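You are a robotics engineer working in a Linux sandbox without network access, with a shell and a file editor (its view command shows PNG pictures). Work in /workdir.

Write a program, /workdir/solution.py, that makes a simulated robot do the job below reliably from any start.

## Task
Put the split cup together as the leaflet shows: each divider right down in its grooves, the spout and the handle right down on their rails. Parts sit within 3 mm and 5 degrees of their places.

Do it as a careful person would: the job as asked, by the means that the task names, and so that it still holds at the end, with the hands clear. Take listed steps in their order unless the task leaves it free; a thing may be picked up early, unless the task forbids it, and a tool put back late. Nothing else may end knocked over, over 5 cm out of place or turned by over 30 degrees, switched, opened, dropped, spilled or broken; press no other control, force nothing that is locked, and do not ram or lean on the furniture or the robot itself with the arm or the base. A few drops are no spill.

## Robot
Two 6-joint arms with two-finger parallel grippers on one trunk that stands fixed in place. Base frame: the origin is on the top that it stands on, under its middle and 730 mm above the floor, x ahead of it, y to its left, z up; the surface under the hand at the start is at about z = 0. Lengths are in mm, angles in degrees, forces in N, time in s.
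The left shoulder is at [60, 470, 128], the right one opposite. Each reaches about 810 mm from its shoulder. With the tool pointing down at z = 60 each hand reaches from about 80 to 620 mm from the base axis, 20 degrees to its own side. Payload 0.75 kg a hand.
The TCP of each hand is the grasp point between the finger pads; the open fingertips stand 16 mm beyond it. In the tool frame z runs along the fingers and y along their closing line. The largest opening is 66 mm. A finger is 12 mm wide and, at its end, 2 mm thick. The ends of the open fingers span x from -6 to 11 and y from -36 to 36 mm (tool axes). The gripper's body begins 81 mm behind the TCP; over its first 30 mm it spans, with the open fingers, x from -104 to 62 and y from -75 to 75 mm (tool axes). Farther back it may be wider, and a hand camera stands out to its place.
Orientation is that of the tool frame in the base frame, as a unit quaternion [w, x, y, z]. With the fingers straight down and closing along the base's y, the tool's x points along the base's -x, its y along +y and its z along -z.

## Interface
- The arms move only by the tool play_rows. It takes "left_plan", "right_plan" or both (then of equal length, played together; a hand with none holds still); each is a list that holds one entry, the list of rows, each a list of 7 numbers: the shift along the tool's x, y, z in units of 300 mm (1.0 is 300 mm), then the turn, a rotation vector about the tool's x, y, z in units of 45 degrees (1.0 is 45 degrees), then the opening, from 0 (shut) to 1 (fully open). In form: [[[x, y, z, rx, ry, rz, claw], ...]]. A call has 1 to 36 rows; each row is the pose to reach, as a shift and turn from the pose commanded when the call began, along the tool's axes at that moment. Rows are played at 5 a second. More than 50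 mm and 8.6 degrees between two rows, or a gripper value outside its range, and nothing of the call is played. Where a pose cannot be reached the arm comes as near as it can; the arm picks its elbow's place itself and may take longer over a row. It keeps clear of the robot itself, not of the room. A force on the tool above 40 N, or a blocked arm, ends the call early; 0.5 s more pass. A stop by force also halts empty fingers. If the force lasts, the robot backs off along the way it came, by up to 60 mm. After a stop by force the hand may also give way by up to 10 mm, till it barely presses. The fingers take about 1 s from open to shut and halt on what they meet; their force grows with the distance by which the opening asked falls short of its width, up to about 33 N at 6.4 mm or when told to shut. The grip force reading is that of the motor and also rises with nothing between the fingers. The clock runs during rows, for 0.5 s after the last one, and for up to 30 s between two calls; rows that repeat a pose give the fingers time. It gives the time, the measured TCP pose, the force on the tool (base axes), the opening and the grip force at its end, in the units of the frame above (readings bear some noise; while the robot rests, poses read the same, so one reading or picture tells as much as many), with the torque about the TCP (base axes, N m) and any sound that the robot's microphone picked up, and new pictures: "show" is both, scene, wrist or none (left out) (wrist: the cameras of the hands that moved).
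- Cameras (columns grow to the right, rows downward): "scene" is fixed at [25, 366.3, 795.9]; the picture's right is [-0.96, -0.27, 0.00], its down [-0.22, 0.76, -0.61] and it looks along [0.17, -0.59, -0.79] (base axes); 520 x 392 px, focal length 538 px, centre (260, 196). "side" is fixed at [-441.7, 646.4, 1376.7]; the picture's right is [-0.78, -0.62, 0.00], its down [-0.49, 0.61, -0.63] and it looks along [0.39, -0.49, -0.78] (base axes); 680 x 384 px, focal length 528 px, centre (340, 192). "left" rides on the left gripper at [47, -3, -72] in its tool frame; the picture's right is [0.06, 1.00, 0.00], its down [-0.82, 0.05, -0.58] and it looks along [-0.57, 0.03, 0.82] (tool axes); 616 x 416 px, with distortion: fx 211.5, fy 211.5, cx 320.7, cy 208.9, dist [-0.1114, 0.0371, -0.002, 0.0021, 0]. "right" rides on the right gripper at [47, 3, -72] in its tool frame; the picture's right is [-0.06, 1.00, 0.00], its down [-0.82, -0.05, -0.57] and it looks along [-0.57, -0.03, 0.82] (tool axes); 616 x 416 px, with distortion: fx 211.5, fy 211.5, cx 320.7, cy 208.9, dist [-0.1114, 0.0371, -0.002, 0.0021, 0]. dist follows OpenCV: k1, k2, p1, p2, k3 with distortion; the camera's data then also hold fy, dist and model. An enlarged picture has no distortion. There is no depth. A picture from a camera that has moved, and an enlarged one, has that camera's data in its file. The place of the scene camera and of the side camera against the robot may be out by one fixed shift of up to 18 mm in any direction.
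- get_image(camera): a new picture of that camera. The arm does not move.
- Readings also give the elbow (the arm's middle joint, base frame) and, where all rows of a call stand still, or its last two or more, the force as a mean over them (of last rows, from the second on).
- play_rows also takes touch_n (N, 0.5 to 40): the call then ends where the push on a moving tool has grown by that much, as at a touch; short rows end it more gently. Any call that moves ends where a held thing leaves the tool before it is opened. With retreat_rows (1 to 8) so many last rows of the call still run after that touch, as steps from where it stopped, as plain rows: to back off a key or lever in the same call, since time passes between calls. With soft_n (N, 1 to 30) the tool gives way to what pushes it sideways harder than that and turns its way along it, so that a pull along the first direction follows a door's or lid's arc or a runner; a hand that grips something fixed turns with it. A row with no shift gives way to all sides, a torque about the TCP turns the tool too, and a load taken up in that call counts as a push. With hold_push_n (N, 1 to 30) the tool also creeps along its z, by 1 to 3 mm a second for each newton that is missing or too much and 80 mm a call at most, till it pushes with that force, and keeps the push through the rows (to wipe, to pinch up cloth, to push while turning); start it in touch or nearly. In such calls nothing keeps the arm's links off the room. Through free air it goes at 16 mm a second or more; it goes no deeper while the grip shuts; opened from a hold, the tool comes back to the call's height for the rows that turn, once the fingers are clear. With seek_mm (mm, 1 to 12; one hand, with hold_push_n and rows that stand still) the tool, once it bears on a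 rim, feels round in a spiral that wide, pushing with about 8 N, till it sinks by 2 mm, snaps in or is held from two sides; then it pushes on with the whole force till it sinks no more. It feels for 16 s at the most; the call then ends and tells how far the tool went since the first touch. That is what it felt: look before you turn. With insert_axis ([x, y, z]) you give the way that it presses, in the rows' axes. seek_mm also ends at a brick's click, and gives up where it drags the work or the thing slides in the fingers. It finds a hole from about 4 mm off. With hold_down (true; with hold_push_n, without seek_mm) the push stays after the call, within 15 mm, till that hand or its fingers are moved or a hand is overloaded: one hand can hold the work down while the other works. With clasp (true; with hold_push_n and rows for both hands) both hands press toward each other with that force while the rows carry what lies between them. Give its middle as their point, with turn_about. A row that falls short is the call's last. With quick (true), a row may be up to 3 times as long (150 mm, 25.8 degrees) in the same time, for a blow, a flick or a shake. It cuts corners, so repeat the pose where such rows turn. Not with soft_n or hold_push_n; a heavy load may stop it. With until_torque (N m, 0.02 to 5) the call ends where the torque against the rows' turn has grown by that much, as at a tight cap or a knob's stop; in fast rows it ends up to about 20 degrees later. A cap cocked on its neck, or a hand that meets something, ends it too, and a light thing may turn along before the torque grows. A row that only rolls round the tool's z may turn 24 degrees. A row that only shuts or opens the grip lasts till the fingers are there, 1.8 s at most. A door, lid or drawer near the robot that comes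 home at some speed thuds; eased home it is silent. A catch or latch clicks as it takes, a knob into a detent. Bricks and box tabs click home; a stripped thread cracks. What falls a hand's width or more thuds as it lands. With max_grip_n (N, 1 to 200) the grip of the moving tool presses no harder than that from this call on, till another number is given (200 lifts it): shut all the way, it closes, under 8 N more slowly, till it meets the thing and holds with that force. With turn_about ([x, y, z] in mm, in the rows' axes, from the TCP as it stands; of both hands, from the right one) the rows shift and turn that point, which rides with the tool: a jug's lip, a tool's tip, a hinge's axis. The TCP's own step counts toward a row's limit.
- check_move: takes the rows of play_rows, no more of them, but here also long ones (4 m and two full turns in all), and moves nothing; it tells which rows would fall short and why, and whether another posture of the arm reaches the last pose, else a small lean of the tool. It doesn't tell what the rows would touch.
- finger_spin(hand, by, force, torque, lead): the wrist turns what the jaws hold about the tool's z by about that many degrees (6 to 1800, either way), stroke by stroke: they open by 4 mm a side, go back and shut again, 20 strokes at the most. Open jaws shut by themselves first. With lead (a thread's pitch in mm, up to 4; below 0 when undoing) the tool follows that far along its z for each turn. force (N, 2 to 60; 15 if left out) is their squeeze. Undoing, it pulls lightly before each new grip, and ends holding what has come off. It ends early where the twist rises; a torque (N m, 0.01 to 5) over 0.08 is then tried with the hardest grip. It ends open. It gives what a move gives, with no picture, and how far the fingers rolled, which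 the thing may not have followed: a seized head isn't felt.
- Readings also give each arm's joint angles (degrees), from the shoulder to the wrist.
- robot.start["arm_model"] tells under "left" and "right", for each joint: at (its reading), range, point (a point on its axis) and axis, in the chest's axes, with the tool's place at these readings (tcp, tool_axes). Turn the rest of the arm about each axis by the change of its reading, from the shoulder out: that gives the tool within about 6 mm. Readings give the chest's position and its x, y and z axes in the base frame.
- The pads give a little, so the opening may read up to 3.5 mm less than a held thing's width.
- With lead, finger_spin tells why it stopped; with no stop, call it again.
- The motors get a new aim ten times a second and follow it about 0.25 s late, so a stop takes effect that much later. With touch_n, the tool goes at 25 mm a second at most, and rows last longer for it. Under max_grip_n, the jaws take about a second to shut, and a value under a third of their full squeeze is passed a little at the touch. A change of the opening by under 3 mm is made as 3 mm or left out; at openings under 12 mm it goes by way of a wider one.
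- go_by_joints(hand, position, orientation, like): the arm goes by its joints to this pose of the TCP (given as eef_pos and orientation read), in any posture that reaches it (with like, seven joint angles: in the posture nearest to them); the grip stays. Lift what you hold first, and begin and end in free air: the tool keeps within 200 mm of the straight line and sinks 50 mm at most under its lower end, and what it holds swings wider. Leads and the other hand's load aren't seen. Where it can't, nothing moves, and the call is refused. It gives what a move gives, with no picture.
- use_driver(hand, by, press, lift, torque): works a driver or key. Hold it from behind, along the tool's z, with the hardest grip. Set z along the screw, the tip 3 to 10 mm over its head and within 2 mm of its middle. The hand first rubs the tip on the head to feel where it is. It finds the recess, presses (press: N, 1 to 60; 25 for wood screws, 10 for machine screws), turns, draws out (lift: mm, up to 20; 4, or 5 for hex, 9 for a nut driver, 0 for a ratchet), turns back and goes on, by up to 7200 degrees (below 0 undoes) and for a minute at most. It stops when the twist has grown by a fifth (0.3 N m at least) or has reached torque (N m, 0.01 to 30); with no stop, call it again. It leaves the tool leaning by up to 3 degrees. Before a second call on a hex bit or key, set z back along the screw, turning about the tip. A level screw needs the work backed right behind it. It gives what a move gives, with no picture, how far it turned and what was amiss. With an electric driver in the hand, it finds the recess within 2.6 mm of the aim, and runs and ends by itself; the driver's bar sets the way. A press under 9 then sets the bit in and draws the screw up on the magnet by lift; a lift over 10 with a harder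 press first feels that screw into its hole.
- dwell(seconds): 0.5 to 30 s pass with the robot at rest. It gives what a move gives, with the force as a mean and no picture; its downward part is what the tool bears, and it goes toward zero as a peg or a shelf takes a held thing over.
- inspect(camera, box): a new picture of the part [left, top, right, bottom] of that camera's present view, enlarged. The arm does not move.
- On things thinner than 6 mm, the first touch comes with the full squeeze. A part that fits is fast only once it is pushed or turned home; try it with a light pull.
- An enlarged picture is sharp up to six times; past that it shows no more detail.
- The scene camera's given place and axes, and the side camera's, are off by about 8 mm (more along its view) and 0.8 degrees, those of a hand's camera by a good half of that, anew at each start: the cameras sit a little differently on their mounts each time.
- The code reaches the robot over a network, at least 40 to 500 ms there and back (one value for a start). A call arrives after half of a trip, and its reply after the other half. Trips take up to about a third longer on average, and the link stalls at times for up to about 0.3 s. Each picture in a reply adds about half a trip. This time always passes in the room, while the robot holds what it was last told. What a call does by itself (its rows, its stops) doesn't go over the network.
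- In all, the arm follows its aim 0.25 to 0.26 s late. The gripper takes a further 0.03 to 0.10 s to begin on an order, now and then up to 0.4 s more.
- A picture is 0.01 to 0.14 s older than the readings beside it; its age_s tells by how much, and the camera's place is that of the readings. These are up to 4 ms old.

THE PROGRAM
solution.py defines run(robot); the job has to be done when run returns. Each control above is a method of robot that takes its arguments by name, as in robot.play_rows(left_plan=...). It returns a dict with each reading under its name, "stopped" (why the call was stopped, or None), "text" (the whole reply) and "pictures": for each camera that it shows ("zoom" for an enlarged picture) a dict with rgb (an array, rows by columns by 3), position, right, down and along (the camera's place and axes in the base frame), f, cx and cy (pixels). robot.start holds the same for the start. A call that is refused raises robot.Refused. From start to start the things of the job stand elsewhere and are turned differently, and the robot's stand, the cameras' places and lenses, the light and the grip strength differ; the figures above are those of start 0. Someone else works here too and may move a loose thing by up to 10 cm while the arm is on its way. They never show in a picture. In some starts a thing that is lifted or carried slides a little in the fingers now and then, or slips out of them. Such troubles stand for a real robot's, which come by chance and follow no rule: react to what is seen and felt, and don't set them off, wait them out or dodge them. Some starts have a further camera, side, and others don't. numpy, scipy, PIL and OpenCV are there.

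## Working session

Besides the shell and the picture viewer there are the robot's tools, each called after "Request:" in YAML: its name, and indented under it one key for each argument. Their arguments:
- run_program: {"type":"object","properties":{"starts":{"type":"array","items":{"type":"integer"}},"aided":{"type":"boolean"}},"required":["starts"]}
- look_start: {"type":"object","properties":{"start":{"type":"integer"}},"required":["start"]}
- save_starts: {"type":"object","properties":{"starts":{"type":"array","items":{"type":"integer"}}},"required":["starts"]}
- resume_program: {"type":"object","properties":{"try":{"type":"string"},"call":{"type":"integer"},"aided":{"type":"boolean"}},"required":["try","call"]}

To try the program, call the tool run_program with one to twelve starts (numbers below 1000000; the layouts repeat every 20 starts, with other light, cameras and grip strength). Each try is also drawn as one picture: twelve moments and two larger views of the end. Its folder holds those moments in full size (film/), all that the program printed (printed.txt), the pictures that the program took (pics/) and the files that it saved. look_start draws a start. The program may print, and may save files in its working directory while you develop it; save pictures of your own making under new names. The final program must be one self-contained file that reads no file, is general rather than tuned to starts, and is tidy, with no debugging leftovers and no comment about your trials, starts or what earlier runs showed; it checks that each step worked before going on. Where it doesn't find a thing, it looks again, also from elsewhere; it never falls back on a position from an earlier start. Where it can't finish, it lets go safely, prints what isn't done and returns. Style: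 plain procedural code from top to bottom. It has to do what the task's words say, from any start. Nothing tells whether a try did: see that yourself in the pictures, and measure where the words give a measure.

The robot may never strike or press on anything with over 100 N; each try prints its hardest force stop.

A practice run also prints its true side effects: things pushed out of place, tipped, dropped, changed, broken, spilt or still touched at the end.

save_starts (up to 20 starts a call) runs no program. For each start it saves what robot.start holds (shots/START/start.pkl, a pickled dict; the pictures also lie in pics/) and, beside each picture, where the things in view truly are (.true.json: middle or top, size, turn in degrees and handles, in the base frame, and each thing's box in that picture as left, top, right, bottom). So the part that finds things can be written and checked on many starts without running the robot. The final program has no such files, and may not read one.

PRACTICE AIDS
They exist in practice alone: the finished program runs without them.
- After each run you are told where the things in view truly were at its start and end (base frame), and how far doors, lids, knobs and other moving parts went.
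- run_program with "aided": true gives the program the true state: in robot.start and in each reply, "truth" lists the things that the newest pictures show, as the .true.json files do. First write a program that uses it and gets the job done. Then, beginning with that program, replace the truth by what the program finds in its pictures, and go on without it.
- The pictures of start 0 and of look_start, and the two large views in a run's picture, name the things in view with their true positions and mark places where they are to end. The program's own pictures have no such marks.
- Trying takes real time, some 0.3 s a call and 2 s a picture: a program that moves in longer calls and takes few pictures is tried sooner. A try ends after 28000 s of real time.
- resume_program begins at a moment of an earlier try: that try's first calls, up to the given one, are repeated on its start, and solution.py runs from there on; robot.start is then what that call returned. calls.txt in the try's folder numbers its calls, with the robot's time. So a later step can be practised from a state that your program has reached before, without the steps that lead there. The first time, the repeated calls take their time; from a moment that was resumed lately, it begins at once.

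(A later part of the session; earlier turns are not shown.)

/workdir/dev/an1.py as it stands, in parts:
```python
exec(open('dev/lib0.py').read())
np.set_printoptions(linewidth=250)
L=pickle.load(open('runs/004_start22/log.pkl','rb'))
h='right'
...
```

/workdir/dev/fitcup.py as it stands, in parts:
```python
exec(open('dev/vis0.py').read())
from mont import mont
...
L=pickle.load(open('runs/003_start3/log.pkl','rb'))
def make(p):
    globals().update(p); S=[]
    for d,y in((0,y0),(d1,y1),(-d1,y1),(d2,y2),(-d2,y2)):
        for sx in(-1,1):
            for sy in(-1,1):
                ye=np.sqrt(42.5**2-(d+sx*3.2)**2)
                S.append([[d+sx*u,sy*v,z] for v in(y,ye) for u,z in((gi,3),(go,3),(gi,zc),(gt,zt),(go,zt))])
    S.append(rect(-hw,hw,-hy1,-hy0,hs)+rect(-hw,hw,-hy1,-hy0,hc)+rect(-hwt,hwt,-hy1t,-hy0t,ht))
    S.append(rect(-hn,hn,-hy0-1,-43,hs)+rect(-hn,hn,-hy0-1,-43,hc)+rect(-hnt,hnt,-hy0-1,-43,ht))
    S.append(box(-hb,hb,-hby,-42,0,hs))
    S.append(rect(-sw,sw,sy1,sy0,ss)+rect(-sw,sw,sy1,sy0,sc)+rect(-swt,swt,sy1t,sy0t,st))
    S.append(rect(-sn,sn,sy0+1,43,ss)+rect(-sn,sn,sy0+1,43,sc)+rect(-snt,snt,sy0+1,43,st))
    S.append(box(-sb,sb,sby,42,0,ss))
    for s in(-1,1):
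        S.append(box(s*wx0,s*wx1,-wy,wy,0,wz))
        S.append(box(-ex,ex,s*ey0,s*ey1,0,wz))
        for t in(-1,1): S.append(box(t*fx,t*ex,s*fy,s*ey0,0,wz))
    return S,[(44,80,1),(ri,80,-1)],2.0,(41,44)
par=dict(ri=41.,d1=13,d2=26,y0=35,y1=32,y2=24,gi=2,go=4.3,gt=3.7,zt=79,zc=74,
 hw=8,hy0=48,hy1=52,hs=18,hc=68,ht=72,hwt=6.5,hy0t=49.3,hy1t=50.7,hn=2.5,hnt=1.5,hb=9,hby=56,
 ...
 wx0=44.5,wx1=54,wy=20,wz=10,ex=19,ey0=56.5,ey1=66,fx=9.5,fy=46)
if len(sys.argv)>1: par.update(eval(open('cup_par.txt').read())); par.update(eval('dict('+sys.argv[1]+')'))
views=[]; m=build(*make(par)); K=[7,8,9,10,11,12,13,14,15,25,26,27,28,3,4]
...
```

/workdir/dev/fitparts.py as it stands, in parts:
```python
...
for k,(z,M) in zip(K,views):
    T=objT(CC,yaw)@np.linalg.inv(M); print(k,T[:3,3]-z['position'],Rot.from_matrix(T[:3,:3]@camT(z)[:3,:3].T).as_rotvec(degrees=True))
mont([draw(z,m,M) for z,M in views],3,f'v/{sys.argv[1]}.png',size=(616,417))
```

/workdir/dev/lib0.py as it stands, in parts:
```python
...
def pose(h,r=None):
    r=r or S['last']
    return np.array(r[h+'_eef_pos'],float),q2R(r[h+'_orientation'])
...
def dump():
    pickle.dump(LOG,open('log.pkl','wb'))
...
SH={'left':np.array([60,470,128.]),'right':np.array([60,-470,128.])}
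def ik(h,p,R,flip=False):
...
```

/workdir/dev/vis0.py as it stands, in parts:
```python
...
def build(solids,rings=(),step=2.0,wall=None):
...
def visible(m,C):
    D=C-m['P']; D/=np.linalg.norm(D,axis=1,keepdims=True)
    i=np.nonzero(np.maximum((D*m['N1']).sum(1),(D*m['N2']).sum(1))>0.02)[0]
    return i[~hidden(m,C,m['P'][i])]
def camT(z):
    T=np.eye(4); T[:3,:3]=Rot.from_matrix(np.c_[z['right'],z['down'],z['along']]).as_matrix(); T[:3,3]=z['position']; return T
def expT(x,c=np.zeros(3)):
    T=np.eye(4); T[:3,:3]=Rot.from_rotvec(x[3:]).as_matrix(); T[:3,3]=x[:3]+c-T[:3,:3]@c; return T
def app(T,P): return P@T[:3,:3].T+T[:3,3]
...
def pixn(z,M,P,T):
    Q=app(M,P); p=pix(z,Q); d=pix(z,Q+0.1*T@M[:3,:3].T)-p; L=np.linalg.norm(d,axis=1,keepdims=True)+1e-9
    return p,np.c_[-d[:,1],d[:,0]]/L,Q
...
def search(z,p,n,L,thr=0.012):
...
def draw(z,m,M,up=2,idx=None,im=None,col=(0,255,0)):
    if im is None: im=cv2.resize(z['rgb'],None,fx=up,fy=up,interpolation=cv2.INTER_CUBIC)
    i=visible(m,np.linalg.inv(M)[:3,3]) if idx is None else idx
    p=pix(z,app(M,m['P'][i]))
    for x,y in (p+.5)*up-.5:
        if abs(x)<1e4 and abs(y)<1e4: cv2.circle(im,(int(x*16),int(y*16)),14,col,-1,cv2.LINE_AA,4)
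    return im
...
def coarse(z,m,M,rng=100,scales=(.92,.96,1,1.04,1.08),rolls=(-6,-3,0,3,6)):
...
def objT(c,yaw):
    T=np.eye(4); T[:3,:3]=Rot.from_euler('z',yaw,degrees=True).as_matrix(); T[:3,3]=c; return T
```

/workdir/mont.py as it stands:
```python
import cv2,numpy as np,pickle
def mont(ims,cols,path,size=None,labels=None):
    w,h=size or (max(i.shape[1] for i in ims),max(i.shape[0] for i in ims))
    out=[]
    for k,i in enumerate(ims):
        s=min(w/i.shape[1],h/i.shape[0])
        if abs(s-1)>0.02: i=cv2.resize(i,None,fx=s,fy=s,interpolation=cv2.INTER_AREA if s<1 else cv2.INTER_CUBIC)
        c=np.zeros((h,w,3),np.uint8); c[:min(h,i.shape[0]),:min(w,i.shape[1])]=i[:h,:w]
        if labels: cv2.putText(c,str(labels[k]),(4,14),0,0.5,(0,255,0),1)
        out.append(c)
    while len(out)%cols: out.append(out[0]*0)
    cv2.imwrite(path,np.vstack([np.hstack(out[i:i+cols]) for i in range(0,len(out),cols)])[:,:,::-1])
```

```bash
cd /workdir; cat > dev/an2.py <<'E'
exec(open('dev/lib0.py').read()); exec(open('dev/vis0.py').read())
src=open('dev/fitcup.py').read(); exec(src[src.index('def make'):src.index('par=dict')])
par=eval(open('cup_par.txt').read()); par.update(gt=3.7,zt=79,hy1t=51.3)
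m=build(*make(par)); out=[]
def sub(m,k): return dict(m,**{n:m[n][k] for n in('P','T','N1','N2')})
rim=sub(m,m['P'][:,2]>79.5); top=sub(m,m['P'][:,2]>72); mid=sub(m,m['P'][:,2]>50)
def refine(z,m,M,sched,W=(.1,1e3)):
    i0=visible(m,np.linalg.inv(M)[:3,3])
    for LL in sched:
        i=i0; p,n,Q=pixn(z,M,m['P'][i],m['T'][i]); h,w=z['rgb'].shape[:2]
        ok=(p>4).all(1)&(p<[w-5,h-5]).all(1); i,p,n,Q=i[ok],p[ok],n[ok],Q[ok]
        d,wt=search(z,p,n,LL); G=z['f']/Q[:,2:]*np.c_[n,-(n*Q[:,:2]).sum(1)/Q[:,2]]; c=Q.mean(0); J=np.c_[G,np.cross(Q-c,G)]
        wt=wt/(1+(d/(LL/4))**2); M=expT(np.linalg.solve(J.T@(J*wt[:,None])+np.diag([W[0]]*3+[W[1]]*3),J.T@(wt*d)),c)@M
    return M,((abs(d)<1)*(wt>0)).mean()
for run,cup in(('004_start3',[220,-50,11]),('004_start14',[220,-50,11]),('004_start22',[270,-50,11])):
    for t,z in pickle.load(open(f'runs/{run}/log.pkl','rb')):
        if t not in('cal','cal2'): continue
        M=coarse(z,rim,np.linalg.inv(camT(z))@objT(cup,0),rng=90,rolls=(0,),scales=np.arange(.9,1.11,.02))
        M,q0=refine(z,rim,M,(4,4,3,3),(.1,1e4))
        best=(0,)
        for yaw in range(-9,10,3):
            M1,q=refine(z,top,M@objT([0,0,0],yaw),(5,4,3)); M1,q=refine(z,mid,M1,(5,4,3))
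            if q>best[0]: best=(q,M1)
        M,q=refine(z,m,best[1],(5,4,3,3,3))
        out.append(dict(run=run,h=z['cam'],tag=t,true=objT(cup,0)@np.linalg.inv(M),read=camT(z),r=z['reading'],cmd=z['cmd'],q=q))
pickle.dump(out,open('cal.pkl','wb')); print(np.sort([o['q'] for o in out])[:60])
E
time python3 dev/an2.py
cat > dev/an3.py <<'E'
exec(open('dev/lib0.py').read()); exec(open('dev/vis0.py').read())
from scipy.optimize import least_squares
D=[o for o in pickle.load(open('cal.pkl','rb')) if o['q']>0.75]
def qof(h,r):
    j=ik(h,*pose(h,r)); s=-1 if h=='left' else 1
    return np.radians([s*j[0],j[1]+11.3,j[3]-11.3,s*j[4],j[5],s*j[6]])
def RR(a,x): return Rot.from_rotvec(np.eye(3)[a]*x).as_matrix()
def chain(h,q):
    p=SH[h].copy(); R=np.eye(3); ax=[]; pt=[]
    for a,x,l in zip((2,1,1,2,1,2),q,(0,305.9,300,0,0,200)):
        ax.append(R[:,a]); pt.append(p); R=R@RR(a,x); p=p+l*R[:,2]
    T=np.eye(4); T[:3,:3]=R; T[:3,3]=p
    return T,np.array(ax),np.array(pt)
def grav(h,q):
    T,ax,pt=chain(h,q); com=[((pt[1]+pt[2])/2,.8,1),((pt[2]+pt[3])/2,.8,2),(app(T,np.array([-15,0,-115.])),.85,5)]
    return np.array([sum(mass*np.cross(c-pt[k],[0,0,-9.81e-3])@ax[k] for c,mass,last in com if last>=k) for k in range(6)])
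for run in sorted({o['run'] for o in D}):
  for h in('left','right'):
    d=[o for o in D if o['run']==run and o['h']==h]
    Q=[qof(h,o['r']) for o in d]; G=[grav(h,q) for q in Q]
    E=[]
    for o,q in zip(d,Q):
        j=ik(h,*o['cmd']); s=-1 if h=='left' else 1
        E.append(np.radians([s*j[0],j[1]+11.3,j[3]-11.3,s*j[4],j[5],s*j[6]])-q)
    Ms=np.array([np.linalg.inv(chain(h,q)[0])@o['read'] for o,q in zip(d,Q)]); M0=Ms.mean(0); M0[:3,:3]=Rot.from_matrix(M0[:3,:3]).as_matrix()
    def res(x,mode):
        out=[]
        for o,q,g,e in zip(d,Q,G,E):
            dq=np.radians(x[:6]+(mode>0)*x[15:21]*g+(mode>1)*x[21:27]*np.tanh(np.degrees(e)/.2))
            T=chain(h,q+dq)[0]@M0@expT(np.r_[x[6:9],np.radians(x[9:12])]); T[:3,3]+=x[12:15]
            out.append(np.r_[T[:3,3]-o['true'][:3,3],Rot.from_matrix(T[:3,:3]@o['true'][:3,:3].T).as_rotvec(degrees=True)*3])
        return np.r_[np.ravel(out),x/np.array([4]*6+[4]*3+[.5]*3+[1]*3+[2]*6+[1]*6)]
    for mode in(0,1,2):
        s=least_squares(res,np.zeros(27),args=(mode,)); r=s.fun[:-27].reshape(-1,6)
        print(run[4:],h,len(d),mode,'rms',r.std(0)/[1,1,1,3,3,3],*(['off',s.x[:6],'cam',s.x[6:12],'b',s.x[12:15],'sag',s.x[15:21]] if mode==1 else ['bl',s.x[21:]] if mode==2 else []))
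    A=np.degrees(E); print('   droop/Nm',[round(float(-(A[:,k]@np.array(G)[:,k])/(np.array(G)[:,k]@np.array(G)[:,k]+1e-9)),2) for k in range(6)], 'G',np.abs(G).mean(0))
E
python3 dev/an3.py
```

```text
[0.28 0.3  0.31 0.32 0.32 0.33 0.33 0.33 0.33 0.33 0.33 0.33 0.33 0.34 0.34 0.34 0.34 0.35 0.35 0.35 0.35 0.35 0.35 0.35 0.35 0.35 0.36 0.36 0.36 0.36 0.36 0.36 0.36 0.36 0.36 0.36 0.36 0.36 0.36
 0.37 0.37 0.37 0.37 0.37 0.37 0.37 0.38 0.38 0.38 0.38 0.38 0.39 0.39 0.39 0.39 0.39 0.39 0.39 0.39 0.39]
start14 left 8 0 rms [0.72 0.99 0.59 0.28 0.23 0.17]
start14 left 8 1 rms [0.69 1.05 0.21 0.32 0.16 0.17] off [-1.55 -0.92  0.47  1.22 -3.51  0.34] cam [-0.06 -1.69  4.28  0.56  0.27  0.2 ] b [-2.27  0.56 -0.18] sag [ 0.    0.07  0.07  0.72 -0.13  0.11]
start14 left 8 2 rms [0.6  1.06 0.24 0.32 0.16 0.19] bl [-0.06  0.24  0.05 -0.05  0.08 -0.05]
   droop/Nm [-0.0, 0.14, 0.16, 1.51, 0.39, 3.35] G [0.   6.43 3.94 0.11 0.3  0.03]
start14 right 9 0 rms [0.52 0.72 0.68 0.16 0.18 0.07]
start14 right 9 1 rms [0.42 0.76 0.2  0.22 0.11 0.07] off [ 0.83 -1.6   0.91  0.86 -3.56  0.34] cam [ 1.31 -0.53 10.26  0.07 -0.51 -0.37] b [-1.24 -0.23 -0.09] sag [-0.    0.1   0.02  0.73 -0.01  0.2 ]
start14 right 9 2 rms [0.39 0.74 0.19 0.23 0.12 0.07] bl [-0.04 -0.12 -0.1  -0.04 -0.03 -0.05]
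   droop/Nm [-0.0, 0.12, 0.18, 0.64, 0.87, -5.94] G [0.   6.01 3.7  0.17 0.08 0.02]
start22 left 32 0 rms [0.23 0.25 0.36 0.07 0.08 0.06]
start22 left 32 1 rms [0.24 0.26 0.35 0.07 0.06 0.06] off [ 0.21 -0.58  0.76 -1.01 -0.78 -1.32] cam [ 0.45 -3.54  5.97  0.34 -0.16 -0.15] b [-0.68  0.41 -0.34] sag [ 0.    0.01 -0.14  0.27  0.12  0.16]
start22 left 32 2 rms [0.22 0.25 0.34 0.06 0.05 0.05] bl [ 0.03 -0.    0.    0.03  0.   -0.02]
   droop/Nm [-0.0, 0.14, 0.18, 0.94, 0.31, -5.06] G [0.   7.31 3.82 0.14 0.16 0.02]
start22 right 5 0 rms [0.32 1.32 0.59 0.47 0.12 0.24]
start22 right 5 1 rms [0.24 1.31 0.47 0.47 0.09 0.18] off [-0.64  1.16 -3.34 -2.27  4.69  1.45] cam [-3.57 -3.02  2.04  0.05  0.09  0.15] b [2.13 0.26 0.75] sag [ 0.    0.02  0.41 -0.18 -0.53  1.99]
start22 right 5 2 rms [0.4  1.11 0.48 0.41 0.12 0.21] bl [-0.39 -0.26 -0.01  0.08 -0.22  0.14]
   droop/Nm [-0.0, 0.13, 0.1, 1.89, 0.76, 0.97] G [0.   5.25 3.85 0.18 0.25 0.05]
start3 left 14 0 rms [0.46 0.63 0.55 0.11 0.15 0.05]
start3 left 14 1 rms [0.42 0.61 0.28 0.16 0.12 0.05] off [ 0.72  1.76 -2.5   0.91  3.47  4.02] cam [ 1.6  -1.8  -2.77 -0.13  0.18  0.18] b [ 1.35 -0.29  0.15] sag [-0.   -0.06  0.35 -0.62  0.14  0.65]
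start3 left 14 2 rms [0.41 0.61 0.25 0.16 0.12 0.05] bl [0.02 0.08 0.1  0.02 0.05 0.01]
   droop/Nm [-0.0, 0.15, 0.15, 0.93, 0.44, 0.56] G [0.   6.57 3.89 0.17 0.26 0.03]
start3 right 27 0 rms [0.23 0.18 0.14 0.07 0.11 0.06]
start3 right 27 1 rms [0.24 0.16 0.14 0.05 0.07 0.07] off [ 1.15  0.34 -0.64 -2.95 -0.1  -3.67] cam [-0.78  2.35 -5.51 -0.    0.5   0.29] b [-0.43  1.5   0.76] sag [0.   0.   0.06 0.43 0.58 0.2 ]
start3 right 27 2 rms [0.22 0.16 0.13 0.05 0.07 0.07] bl [-0.02  0.03  0.03 -0.01  0.01 -0.  ]
   droop/Nm [-0.0, 0.11, 0.18, 0.72, 0.38, -6.31] G [0.   5.7  3.79 0.11 0.16 0.02]
real	0m30.197s
user	0m58.165s
sys	0m1.683s
```

```bash
cd /workdir; cat > t.py <<'E'
exec(open('dev/an2.py').read().split('for run,cup')[0])
from mont import mont
D=pickle.load(open('cal.pkl','rb'))
Z=[z for t,z in pickle.load(open('runs/004_start14/log.pkl','rb')) if t in('cal','cal2')]
d=[o for o in D if o['run']=='004_start14']; ims=[]
for z,o in [(z,o) for z,o in zip(Z,d) if o['q']<.6][::8][:6]:
    cup=objT([220,-50,11],0); M0=np.linalg.inv(o['read'])@cup
    im=draw(z,rim,M0,up=1,col=(255,0,0)); draw(z,rim,coarse(z,rim,M0,rng=90,rolls=(0,),scales=np.arange(.9,1.11,.02)),up=1,im=im,col=(0,0,255)); ims.append(draw(z,m,np.linalg.inv(o['true'])@cup,up=1,im=im))
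mont(ims,3,'v/a.png')
E
python3 t.py
```

```text
(no output)
```

View /workdir/v/a.png

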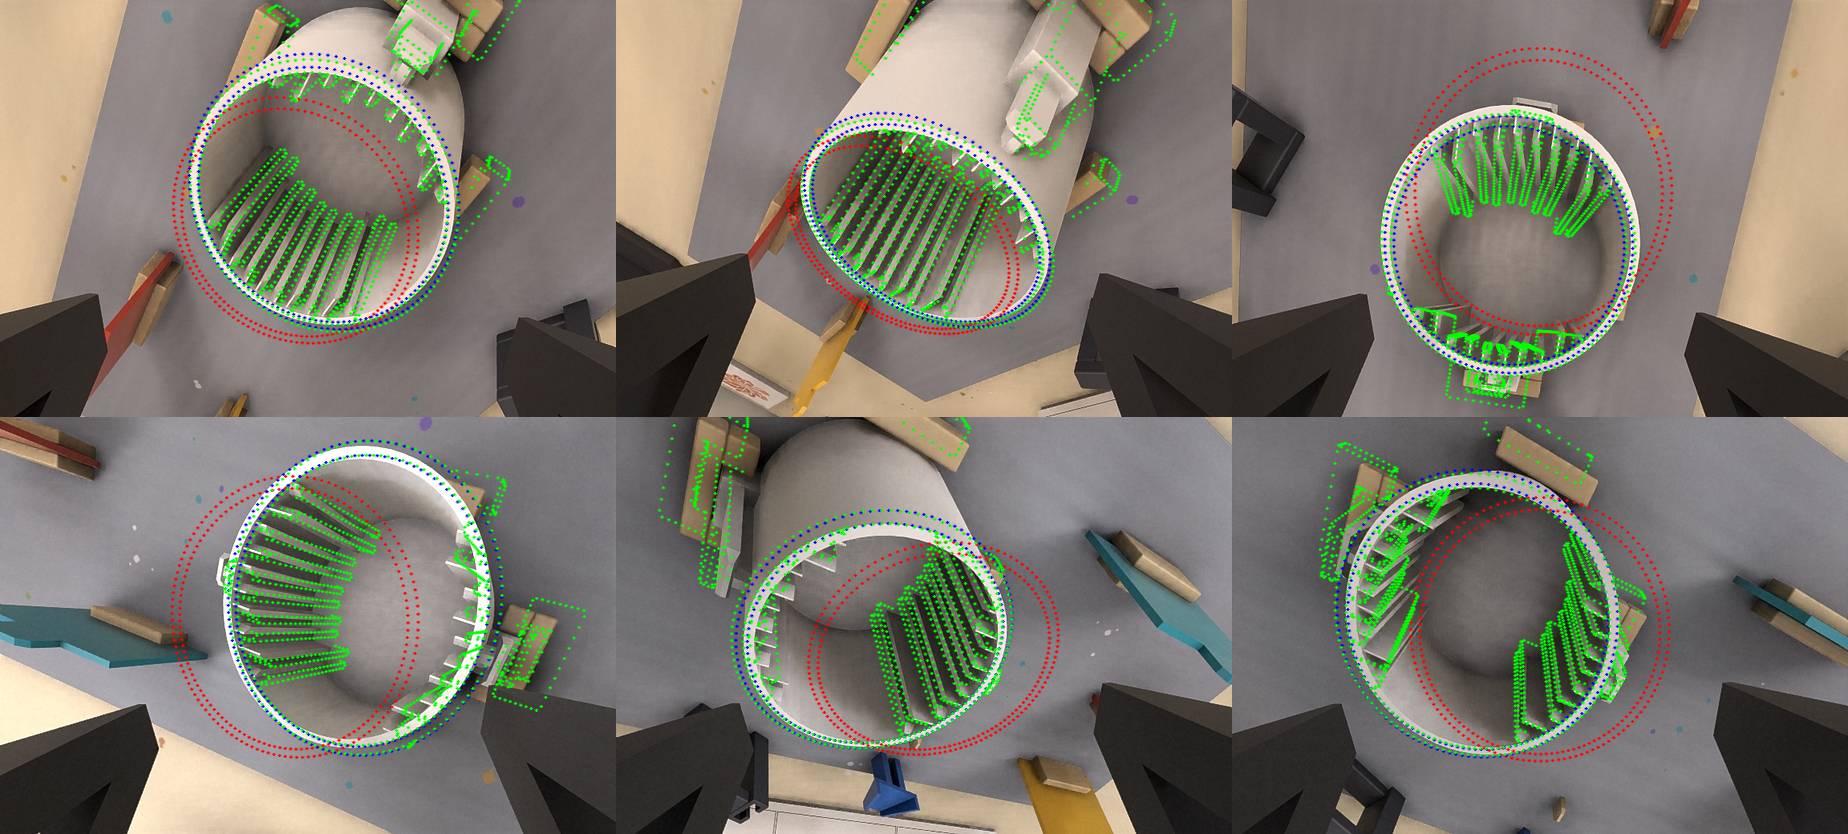

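```bash
cd /workdir
mkdir -p src; cat > src/10_geometry.py <<'E'
# ---------------------------------------------------------------- frames

def frame(place=(0, 0, 0), axes=np.eye(3)):
    pose = np.eye(4)
    pose[:3, :3], pose[:3, 3] = axes, place
    return pose


def shift(x, y, z):
    return frame((x, y, z))


def turn(axis, degrees):
    i, j = {"x": (1, 2), "y": (2, 0), "z": (0, 1)}[axis]
    pose = np.eye(4)
    pose[i, i] = pose[j, j] = np.cos(np.radians(degrees))
    pose[j, i] = np.sin(np.radians(degrees))
    pose[i, j] = -pose[j, i]
    return pose


def carry(pose, points):
    return np.asarray(points, float) @ pose[:3, :3].T + pose[:3, 3]


def unit(vectors):
    return vectors / (norm(vectors, axis=-1, keepdims=True) + 1e-12)


def twist(steps, centre):
    """Motions from rows of (shift in mm, rotation vector in degrees about centre)."""
    steps = np.asarray(steps, float)
    poses = np.tile(np.eye(4), steps.shape[:-1] + (1, 1))
    poses[..., :3, :3] = Rotation.from_rotvec(steps[..., 3:], degrees=True).as_matrix()
    poses[..., :3, 3] = steps[..., :3] + centre - (poses[..., :3, :3] @ np.asarray(centre, float)[..., None])[..., 0]
    return poses


def offset(pose, goal, point=(0, 0, 0)):
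    """The shift of a point of the pose, and the turn, that lead to the goal."""
    spin = Rotation.from_matrix(goal[:3, :3] @ pose[:3, :3].T).as_rotvec(degrees=True)
    return np.r_[carry(goal, point) - carry(pose, point), spin]


def heading(pose):
    return np.degrees(np.arctan2(pose[1, 0], pose[0, 0]))


# ---------------------------------------------------------------- shapes

def slab(x0, x1, y0, y1, z):
    return [[x, y, z] for x in (x0, x1) for y in (y0, y1)]


def box(x0, x1, y0, y1, z0, z1):
    return slab(x0, x1, y0, y1, z0) + slab(x0, x1, y0, y1, z1)


def plate(half_outline, half_thickness):
    return [[s * x, y, z] for x, z in half_outline for s in (-1, 1) for y in (-half_thickness, half_thickness)]


def depth_outside(planes, points):
    """For each point, how far it lies outside the nearest of some convex solids (below 0: inside)."""
    heights = points @ planes[..., :3].reshape(-1, 3).T + planes[..., 3].ravel()
    return heights.reshape(len(points), *planes.shape[:2]).max(2).min(1)


def shape(solids, plain=(), rings=(), spacing=2.0):
    """A union of convex solids: their planes, and points along the edges that a picture can show.

    Plain solids only hide and block. A ring (radius, height, outward sign) is an edge of a bright rim.
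    """
    planes, edges, cloud = [], [], []
    for number, solid in enumerate(list(solids) + list(plain)):
        corners = np.array(solid, float)
        hull = ConvexHull(corners)
        faces = hull.equations[np.unique(hull.equations.round(2), axis=0, return_index=True)[1]]
        planes.append(faces)
        cloud.extend(corners[hull.vertices])
        for i, k in itertools.product(range(len(hull.simplices)), range(3)):
            j = hull.neighbors[i, k]
            one, other = hull.equations[i, :3], hull.equations[j, :3]
            a, b = corners[np.delete(hull.simplices[i], k)]
            length = norm(b - a)
            if j < i or one @ other > 0.995 or length < 1.2:
                continue
            count = max(1, round(length / (spacing if length < 15 * spacing else 2 * spacing)))
            for part in (np.arange(count) + 0.5) / count:
                cloud.append(a + part * (b - a))
                if number < len(solids):
                    edges.append([cloud[-1], unit(b - a), one, other, np.zeros(3)])
    most = max(len(faces) for faces in planes)
    planes = np.array([np.resize(faces, (most, 4)) for faces in planes])
    edges = np.array(edges).reshape(-1, 5, 3)
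    for one, other in ((2, 3), (3, 2)):
        inward = edges[:, other] - edges[:, one] * (edges[:, one] * edges[:, other]).sum(1, keepdims=True)
        edges = edges[depth_outside(planes, edges[:, 0] + 0.15 * edges[:, one] - 0.05 * inward) > 0]
    for (radius, height, sign), angle in itertools.product(rings, np.radians(np.arange(0, 360, 2.5))):
        out = np.array([np.cos(angle), np.sin(angle), 0])
        edges = np.vstack([edges, [[radius * out + height * UP, np.cross(UP, out), UP, sign * out, -sign * out]]])
    cloud = np.array(cloud)
    return {"planes": planes, "edges": edges, "cloud": cloud, "middle": (cloud.min(0) + cloud.max(0)) / 2}


def cup_shape():
    """Origin under the middle of the cup; the grooves run along y, and the spout's rail is at +y."""
    solids = []
    for (groove, inner), side, end in itertools.product(
            ((0, 35.9), (13, 33.3), (-13, 33.3), (26, 25.3), (-26, 25.3)), (-1, 1), (-1, 1)):
        outer = np.sqrt(42.5 ** 2 - (groove + 3.2 * side) ** 2)
        solids.append([[groove + side * x, end * y, z] for y in (inner, outer)
                       for x, z in ((1.8, 3), (4.4, 3), (1.8, 75), (3.7, 79), (4.4, 79))])
    for end, half, stop, top in ((1, 5.5, 50, 74), (-1, 8, 18, 66)):
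        solids.append(box(-half, half, 48.5 * end, 52.5 * end, stop, top - 4)
                      + slab(2 - half, half - 2, 49.7 * end, 51.3 * end, top))
        solids.append(box(-3, 3, 43 * end, 49.5 * end, stop, top - 4) + slab(-1.5, 1.5, 43 * end, 49.5 * end, top))
        solids.append(box(-9, 9, 42.5 * end, 56 * end, 0, stop))
    wall = [[[r * np.cos(a), r * np.sin(a), z] for r in (41.1, 44) for a in np.radians([at, at + 15]) for z in (0, 79.9)]
            for at in range(0, 360, 15)]
    nest = [box(45 * s, 55 * s, -20, 20, 0, 12) for s in (-1, 1)] + [box(-20, 20, 46 * s, 66 * s, 0, 12) for s in (-1, 1)]
    return shape(solids, wall + nest, rings=((44, 80, 1), (40.9, 80, -1)))


def divider_shape(width):
    """Origin in the middle of the lower edge; the plate lies in x and z."""
    half = width / 2
    return shape([plate([(half - 2, 0), (half, 3), (half, 75)], 1.5), plate([(13, 70), (13, 89), (9, 93)], 1.5)])


def channel(slot, height):
    """The T-slot that slides on a rail; origin under the middle of the slot, the cup's side at -x."""
    solids = [box(2.5, 5.5, -slot - 3, slot + 3, 0, height)]
    for s in (-1, 1):
        solids += [box(-5.5, 5.5, s * slot, s * (slot + 3), 0, height), box(-5.5, -2.5, s * 3.5, s * (slot + 3), 0, height)]
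    return solids


def spout_shape():
    walls = [box(-5.5, -5.5, 16 * s, 18.6 * s, 27, 40) + box(19.5, 19.5, 6 * s, 8.6 * s, 27, 34) for s in (-1, 1)]
    floor = box(-5.5, -5.5, -18.6, 18.6, 27, 30) + box(19.5, 19.5, -8.6, 8.6, 27, 30)
    return shape(channel(5.9, 28) + walls + [floor], spacing=1.5)


def handle_shape():
    loop = [box(4.5, 39.9, -7.9, 7.9, 0, 7.7), box(4.5, 39.9, -7.9, 7.9, 44.3, 52), box(30, 39.9, -7.9, 7.9, 7, 45)]
    return shape(channel(8.5, 52) + loop, spacing=1.5)


E
cat > src/20_vision.py <<'E'
# ---------------------------------------------------------------- fitting shapes to pictures

def view_of(picture, pose):
    """A picture without distortion, taken from this pose."""
    tone = cv2.GaussianBlur(np.log(picture["rgb"].astype(np.float32) + 20), (0, 0), 0.8)
    return {"rgb": picture["rgb"], "tone": tone, "f": picture["f"], "pose": pose, "maps": {}, "screens": [],
            "centre": np.array([picture["cx"], picture["cy"]]) - 0.5}


def pixels(view, points):
    local = (points - view["pose"][:3, 3]) @ view["pose"][:3, :3]
    return local[..., :2] / np.maximum(local[..., 2:], 1) * view["f"] + view["centre"]


def within(view, spots):
    return ((spots > 3) & (spots < np.array(view["rgb"].shape[1::-1]) - 4)).all(-1)


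def read_map(picture, spots):
    spots = np.clip(spots, -9, 9999).astype(np.float32)
    return cv2.remap(picture, spots[..., 0], spots[..., 1], cv2.INTER_LINEAR)


def hidden(screens, eye, points):
    """Which points lie behind any of the screens, a list of (shape, pose)."""
    covered = np.zeros(len(points), bool)
    for form, pose in screens:
        back = inv(pose)
        start, planes = carry(back, eye), form["planes"]
        rays = carry(back, points) - start
        slopes = (rays @ planes[..., :3].reshape(-1, 3).T).reshape(len(rays), *planes.shape[:2]) + 1e-9
        cuts = -(planes[..., :3] @ start + planes[..., 3] + 0.02) / slopes
        enter, leave = np.where(slopes < 0, cuts, 0).max(2), np.where(slopes > 0, cuts, 1).min(2)
        covered |= ((enter < leave) & (enter < 1 - 0.5 / norm(rays, axis=1, keepdims=True))).any(1)
    return covered


def edges_in_view(form, pose, view):
    edges = form["edges"]
    eye = view["pose"][:3, 3]
    towards = unit(carry(inv(pose), eye) - edges[:, 0])
    edges = edges[((towards[:, None] * edges[:, 2:4]).sum(2).max(1) > 0.02) & (abs((towards * edges[:, 1]).sum(1)) < 0.97)]
    return edges[~hidden([(form, pose)] + view["screens"], eye, carry(pose, edges[:, 0]))]


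def edge_map(view, blur):
    """The picture's edges as a blurred field of doubled directions."""
    if blur not in view["maps"]:
        dx, dy = (cv2.Sobel(view["tone"], -1, *order) / 8 for order in ((1, 0), (0, 1)))
        xx, yy, xy = (dx * dx).mean(2), (dy * dy).mean(2), (dx * dy).mean(2)
        field = np.dstack([yy - xx, -2 * xy]) / (xx + yy + 0.03 ** 2)[..., None]
        view["maps"][blur] = cv2.GaussianBlur(field, (0, 0), blur)
    return view["maps"][blur]


def edge_scores(edges, poses, view, blur):
    """For many poses at once: how well these edges lie on edges of the picture."""
    edges = edges[::len(edges) // 150 + 1]
    axes = poses[:, :3, :3].transpose(0, 2, 1)
    points = edges[:, 0] @ axes + poses[:, None, :3, 3]
    spots = pixels(view, points)
    run = unit(pixels(view, points + edges[:, 1] @ axes) - spots)
    field = read_map(edge_map(view, blur), spots)
    return (field[..., 0] * (run[..., 0] ** 2 - run[..., 1] ** 2) + 2 * field[..., 1] * run[..., 0] * run[..., 1]).mean(1)


def find_edges(view, spots, across, bright, reach):
    """Looks across each expected edge; gives the distance to the likeliest real edge and its weight."""
    steps = np.arange(-reach - 2, reach + 3)
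    line = spots[:, None] + steps[:, None] * across[:, None]
    profile = sum(read_map(view["tone"], line + k * across[:, None, ::-1] * [1, -1]) for k in (-2, 0, 2)) / 3
    slope = (profile[:, 2:] - profile[:, :-2]) / 2
    size = np.sqrt((slope ** 2).mean(2))
    before, here, after = size[:, :-2], size[:, 1:-1], size[:, 2:]
    peak = (here >= before) & (here > after) & (here > 0.012) & (slope[:, 1:-1].sum(2) * bright[:, None] >= 0)
    distance = steps[2:-2] + peak * 0.5 * (before - after) / np.minimum(before - 2 * here + after, -1e-9)
    best = np.arange(len(spots)), (peak * np.minimum(here, 0.1) ** 0.7 * np.exp(-1.4 * (distance / reach) ** 2)).argmax(1)
    return distance[best], np.minimum(here[best] / 0.05, 1) * peak[best]


def refine(form, pose, views, doubt, reaches, shown=None):
    """Moves the pose till the shape's edges lie on the pictures' edges. doubt: mm and degrees on each world axis.

    Gives the pose and the share of the expected edge points that were found.
    """
    shown = shown or [edges_in_view(form, pose, view) for view in views]
    start, found, expected = pose, 0, 0
    for reach in reaches:
        centre = carry(pose, form["middle"])
        stiffness = np.diag(1 / np.square(doubt, dtype=float))
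        pull = stiffness @ offset(pose, start, form["middle"])
        found = expected = 0
        for view, edges in zip(views, shown):
            edges = edges[within(view, pixels(view, carry(pose, edges[:, 0])))]
            if len(edges) == 0:
                continue
            points = carry(pose, edges[:, 0])
            spots = pixels(view, points)
            across = unit(pixels(view, points + 0.1 * edges[:, 1] @ pose[:3, :3].T) - spots)[:, ::-1] * [-1, 1]
            slope = np.stack([((pixels(view, points + 0.01 * axis) - spots) * across).sum(1) * 100 for axis in np.eye(3)], 1)
            distance, weight = find_edges(view, spots, across, (slope * (edges[:, 4] @ pose[:3, :3].T)).sum(1), reach)
            found, expected = found + ((abs(distance) < 1.2) & (weight > 0)).sum(), expected + len(edges)
            rows = np.c_[slope, np.radians(np.cross(points - centre, slope))]
            weighted = rows.T * weight / (1 + (4 * distance / reach) ** 2)
            stiffness, pull = stiffness + weighted @ rows, pull + weighted @ distance
        pose = twist(np.linalg.solve(stiffness, pull), centre) @ pose
    return pose, found / max(expected, 40)


def scatter(pose, doubt, centre, count):
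    steps = CHANCE.normal(size=(count, 6)) * doubt
    steps[0] = 0
    return twist(steps, centre) @ pose


def fit(form, guesses, views, doubt, blurs=(4, 2), tries=8, lead=None):
    """The best pose near some guesses of like turn: they are sifted, bred and refined. lead: the edges to sift by."""
    shown = [edges_in_view(form, guesses[0], view) for view in views]
    sift = [(edges if lead is None else lead, view) for edges, view in zip(shown, views) if len(edges)]
    if not sift:
        return guesses[0], 0
    middle = sift[0][0][:, 0].mean(0)
    size = norm(sift[0][0][:, 0] - middle, axis=1).mean()
    per_pixel = min(norm(view["pose"][:3, 3] - carry(guesses[0], middle)) / view["f"] for view in views)
    poses = guesses
    for blur in np.repeat(blurs, 2):
        scores = sum(edge_scores(edges, poses, view, blur) for edges, view in sift)
        step = np.minimum(doubt, 0.6 * blur * per_pixel * np.repeat([1, np.degrees(1 / size)], 3))
        best = poses[np.argsort(-scores)[:40]]
        poses = np.concatenate([scatter(pose, step, carry(pose, middle), 20) for pose in best])
    starts = [guesses[0]] + list(best[::len(best) // tries + 1])
    pose = max((refine(form, pose, views, doubt, (8, 6, 5, 4, 3), shown) for pose in starts), key=lambda result: result[1])[0]
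    return refine(form, pose, views, doubt, (5, 4, 3, 3, 3))


E
cat > src/00_head.py <<'E'
"""Puts the split cup together in the leaflet's order: wide, medium and narrow dividers, spout, handle.

The shapes of the parts are fitted to the edges in enlarged pictures. The cup serves to calibrate both
arms. Each part is measured in the fingers, steered in, let go, pressed down if need be, and checked.
Lengths are in mm and angles in degrees; a pose is a 4 x 4 matrix in the base frame.
"""
import itertools
import pickle, time, traceback  #dbg

import cv2
import numpy as np
from numpy.linalg import inv, norm
from scipy.optimize import least_squares
from scipy.spatial import ConvexHull
from scipy.spatial.transform import Rotation

UP = np.array([0.0, 0.0, 1.0])
CHANCE = np.random.default_rng(0)


E
cat > dev/load.py <<'E'
import glob,os
os.environ.setdefault('OPENBLAS_NUM_THREADS','1')
for _f in sorted(glob.glob('/workdir/src/*.py')): exec(compile(open(_f).read(),_f,'exec'))
from mont import mont
np.set_printoptions(precision=2, suppress=True, linewidth=200)
def camT(z): return frame(z['position'],Rotation.from_matrix(np.c_[z['right'],z['down'],z['along']]).as_matrix())
def draw(view,form,pose,im=None,col=(0,255,0),up=1):
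    if im is None: im=cv2.resize(view['rgb'],None,fx=up,fy=up,interpolation=cv2.INTER_CUBIC)
    e=edges_in_view(form,pose,view) if len(form['edges']) else form['cloud'][:,None]
    for x,y in (pixels(view,carry(pose,e[:,0]))+.5)*up-.5:
        if abs(x)<1e4 and abs(y)<1e4: cv2.circle(im,(int(x*16),int(y*16)),11,col,-1,cv2.LINE_AA,4)
    return im
E
cat > t.py <<'E'
exec(open('dev/load.py').read())
C=cup_shape(); print(C['edges'].shape,C['planes'].shape); rim=C['edges'][C['edges'][:,0,2]>79.5]; out=[]
t0=time.time()
for run,cup in(('004_start3',[220,-50,11]),('004_start14',[220,-50,11]),('004_start22',[270,-50,11])):
    for t,z in pickle.load(open(f'runs/{run}/log.pkl','rb'))[::3]:
        if t not in('cal','cal2'): continue
        v=view_of(z,camT(z)); P=frame(cup)
        g=scatter(P,[8,8,8,4,4,4],v['pose'][:3,3],3000)
        p,q=fit(C,g,[v],[15,15,15,6,6,6],blurs=(12,6,3),lead=rim); q1=q
        if q<.7:
            g=np.array([p@turn('z',a) for a in np.r_[0,np.arange(-15,16,1.)]])
            p,q=max((refine(C,x,[v],[15,15,15,6,6,6],(8,6,5,4,3,3)) for x in g[::2]),key=lambda r:r[1])
        out.append((q1,q))
print(np.array(out).T,time.time()-t0)
E
python3 t.py
```

```text
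(1598, 5, 3) (54, 10, 4)
[[0.9  0.74 0.61 0.92 0.94 0.94 0.61 0.96 0.93 0.95 0.92 0.92 0.57 0.92 0.82 0.94 0.91 0.95 0.61 0.94 0.6  0.88 0.91 0.93 0.94 0.91 0.94 0.89 0.6  0.92 0.69 0.7  0.92 0.9  0.63 0.78 0.66 0.93 0.94
  0.92 0.92 0.82 0.93 0.56 0.91 0.9  0.9  0.94 0.91 0.91 0.89 0.95 0.92 0.92 0.65 0.93 0.95 0.9  0.92 0.9  0.64 0.94 0.89]
 [0.9  0.74 0.94 0.92 0.94 0.94 0.92 0.96 0.93 0.95 0.92 0.92 0.9  0.92 0.82 0.94 0.91 0.95 0.94 0.94 0.78 0.88 0.91 0.93 0.94 0.91 0.94 0.89 0.95 0.92 0.84 0.7  0.92 0.9  0.8  0.78 0.95 0.93 0.94
  0.92 0.92 0.82 0.93 0.9  0.91 0.9  0.9  0.94 0.91 0.91 0.89 0.95 0.92 0.92 0.91 0.93 0.95 0.9  0.92 0.9  0.72 0.94 0.89]] 17.792914152145386
```

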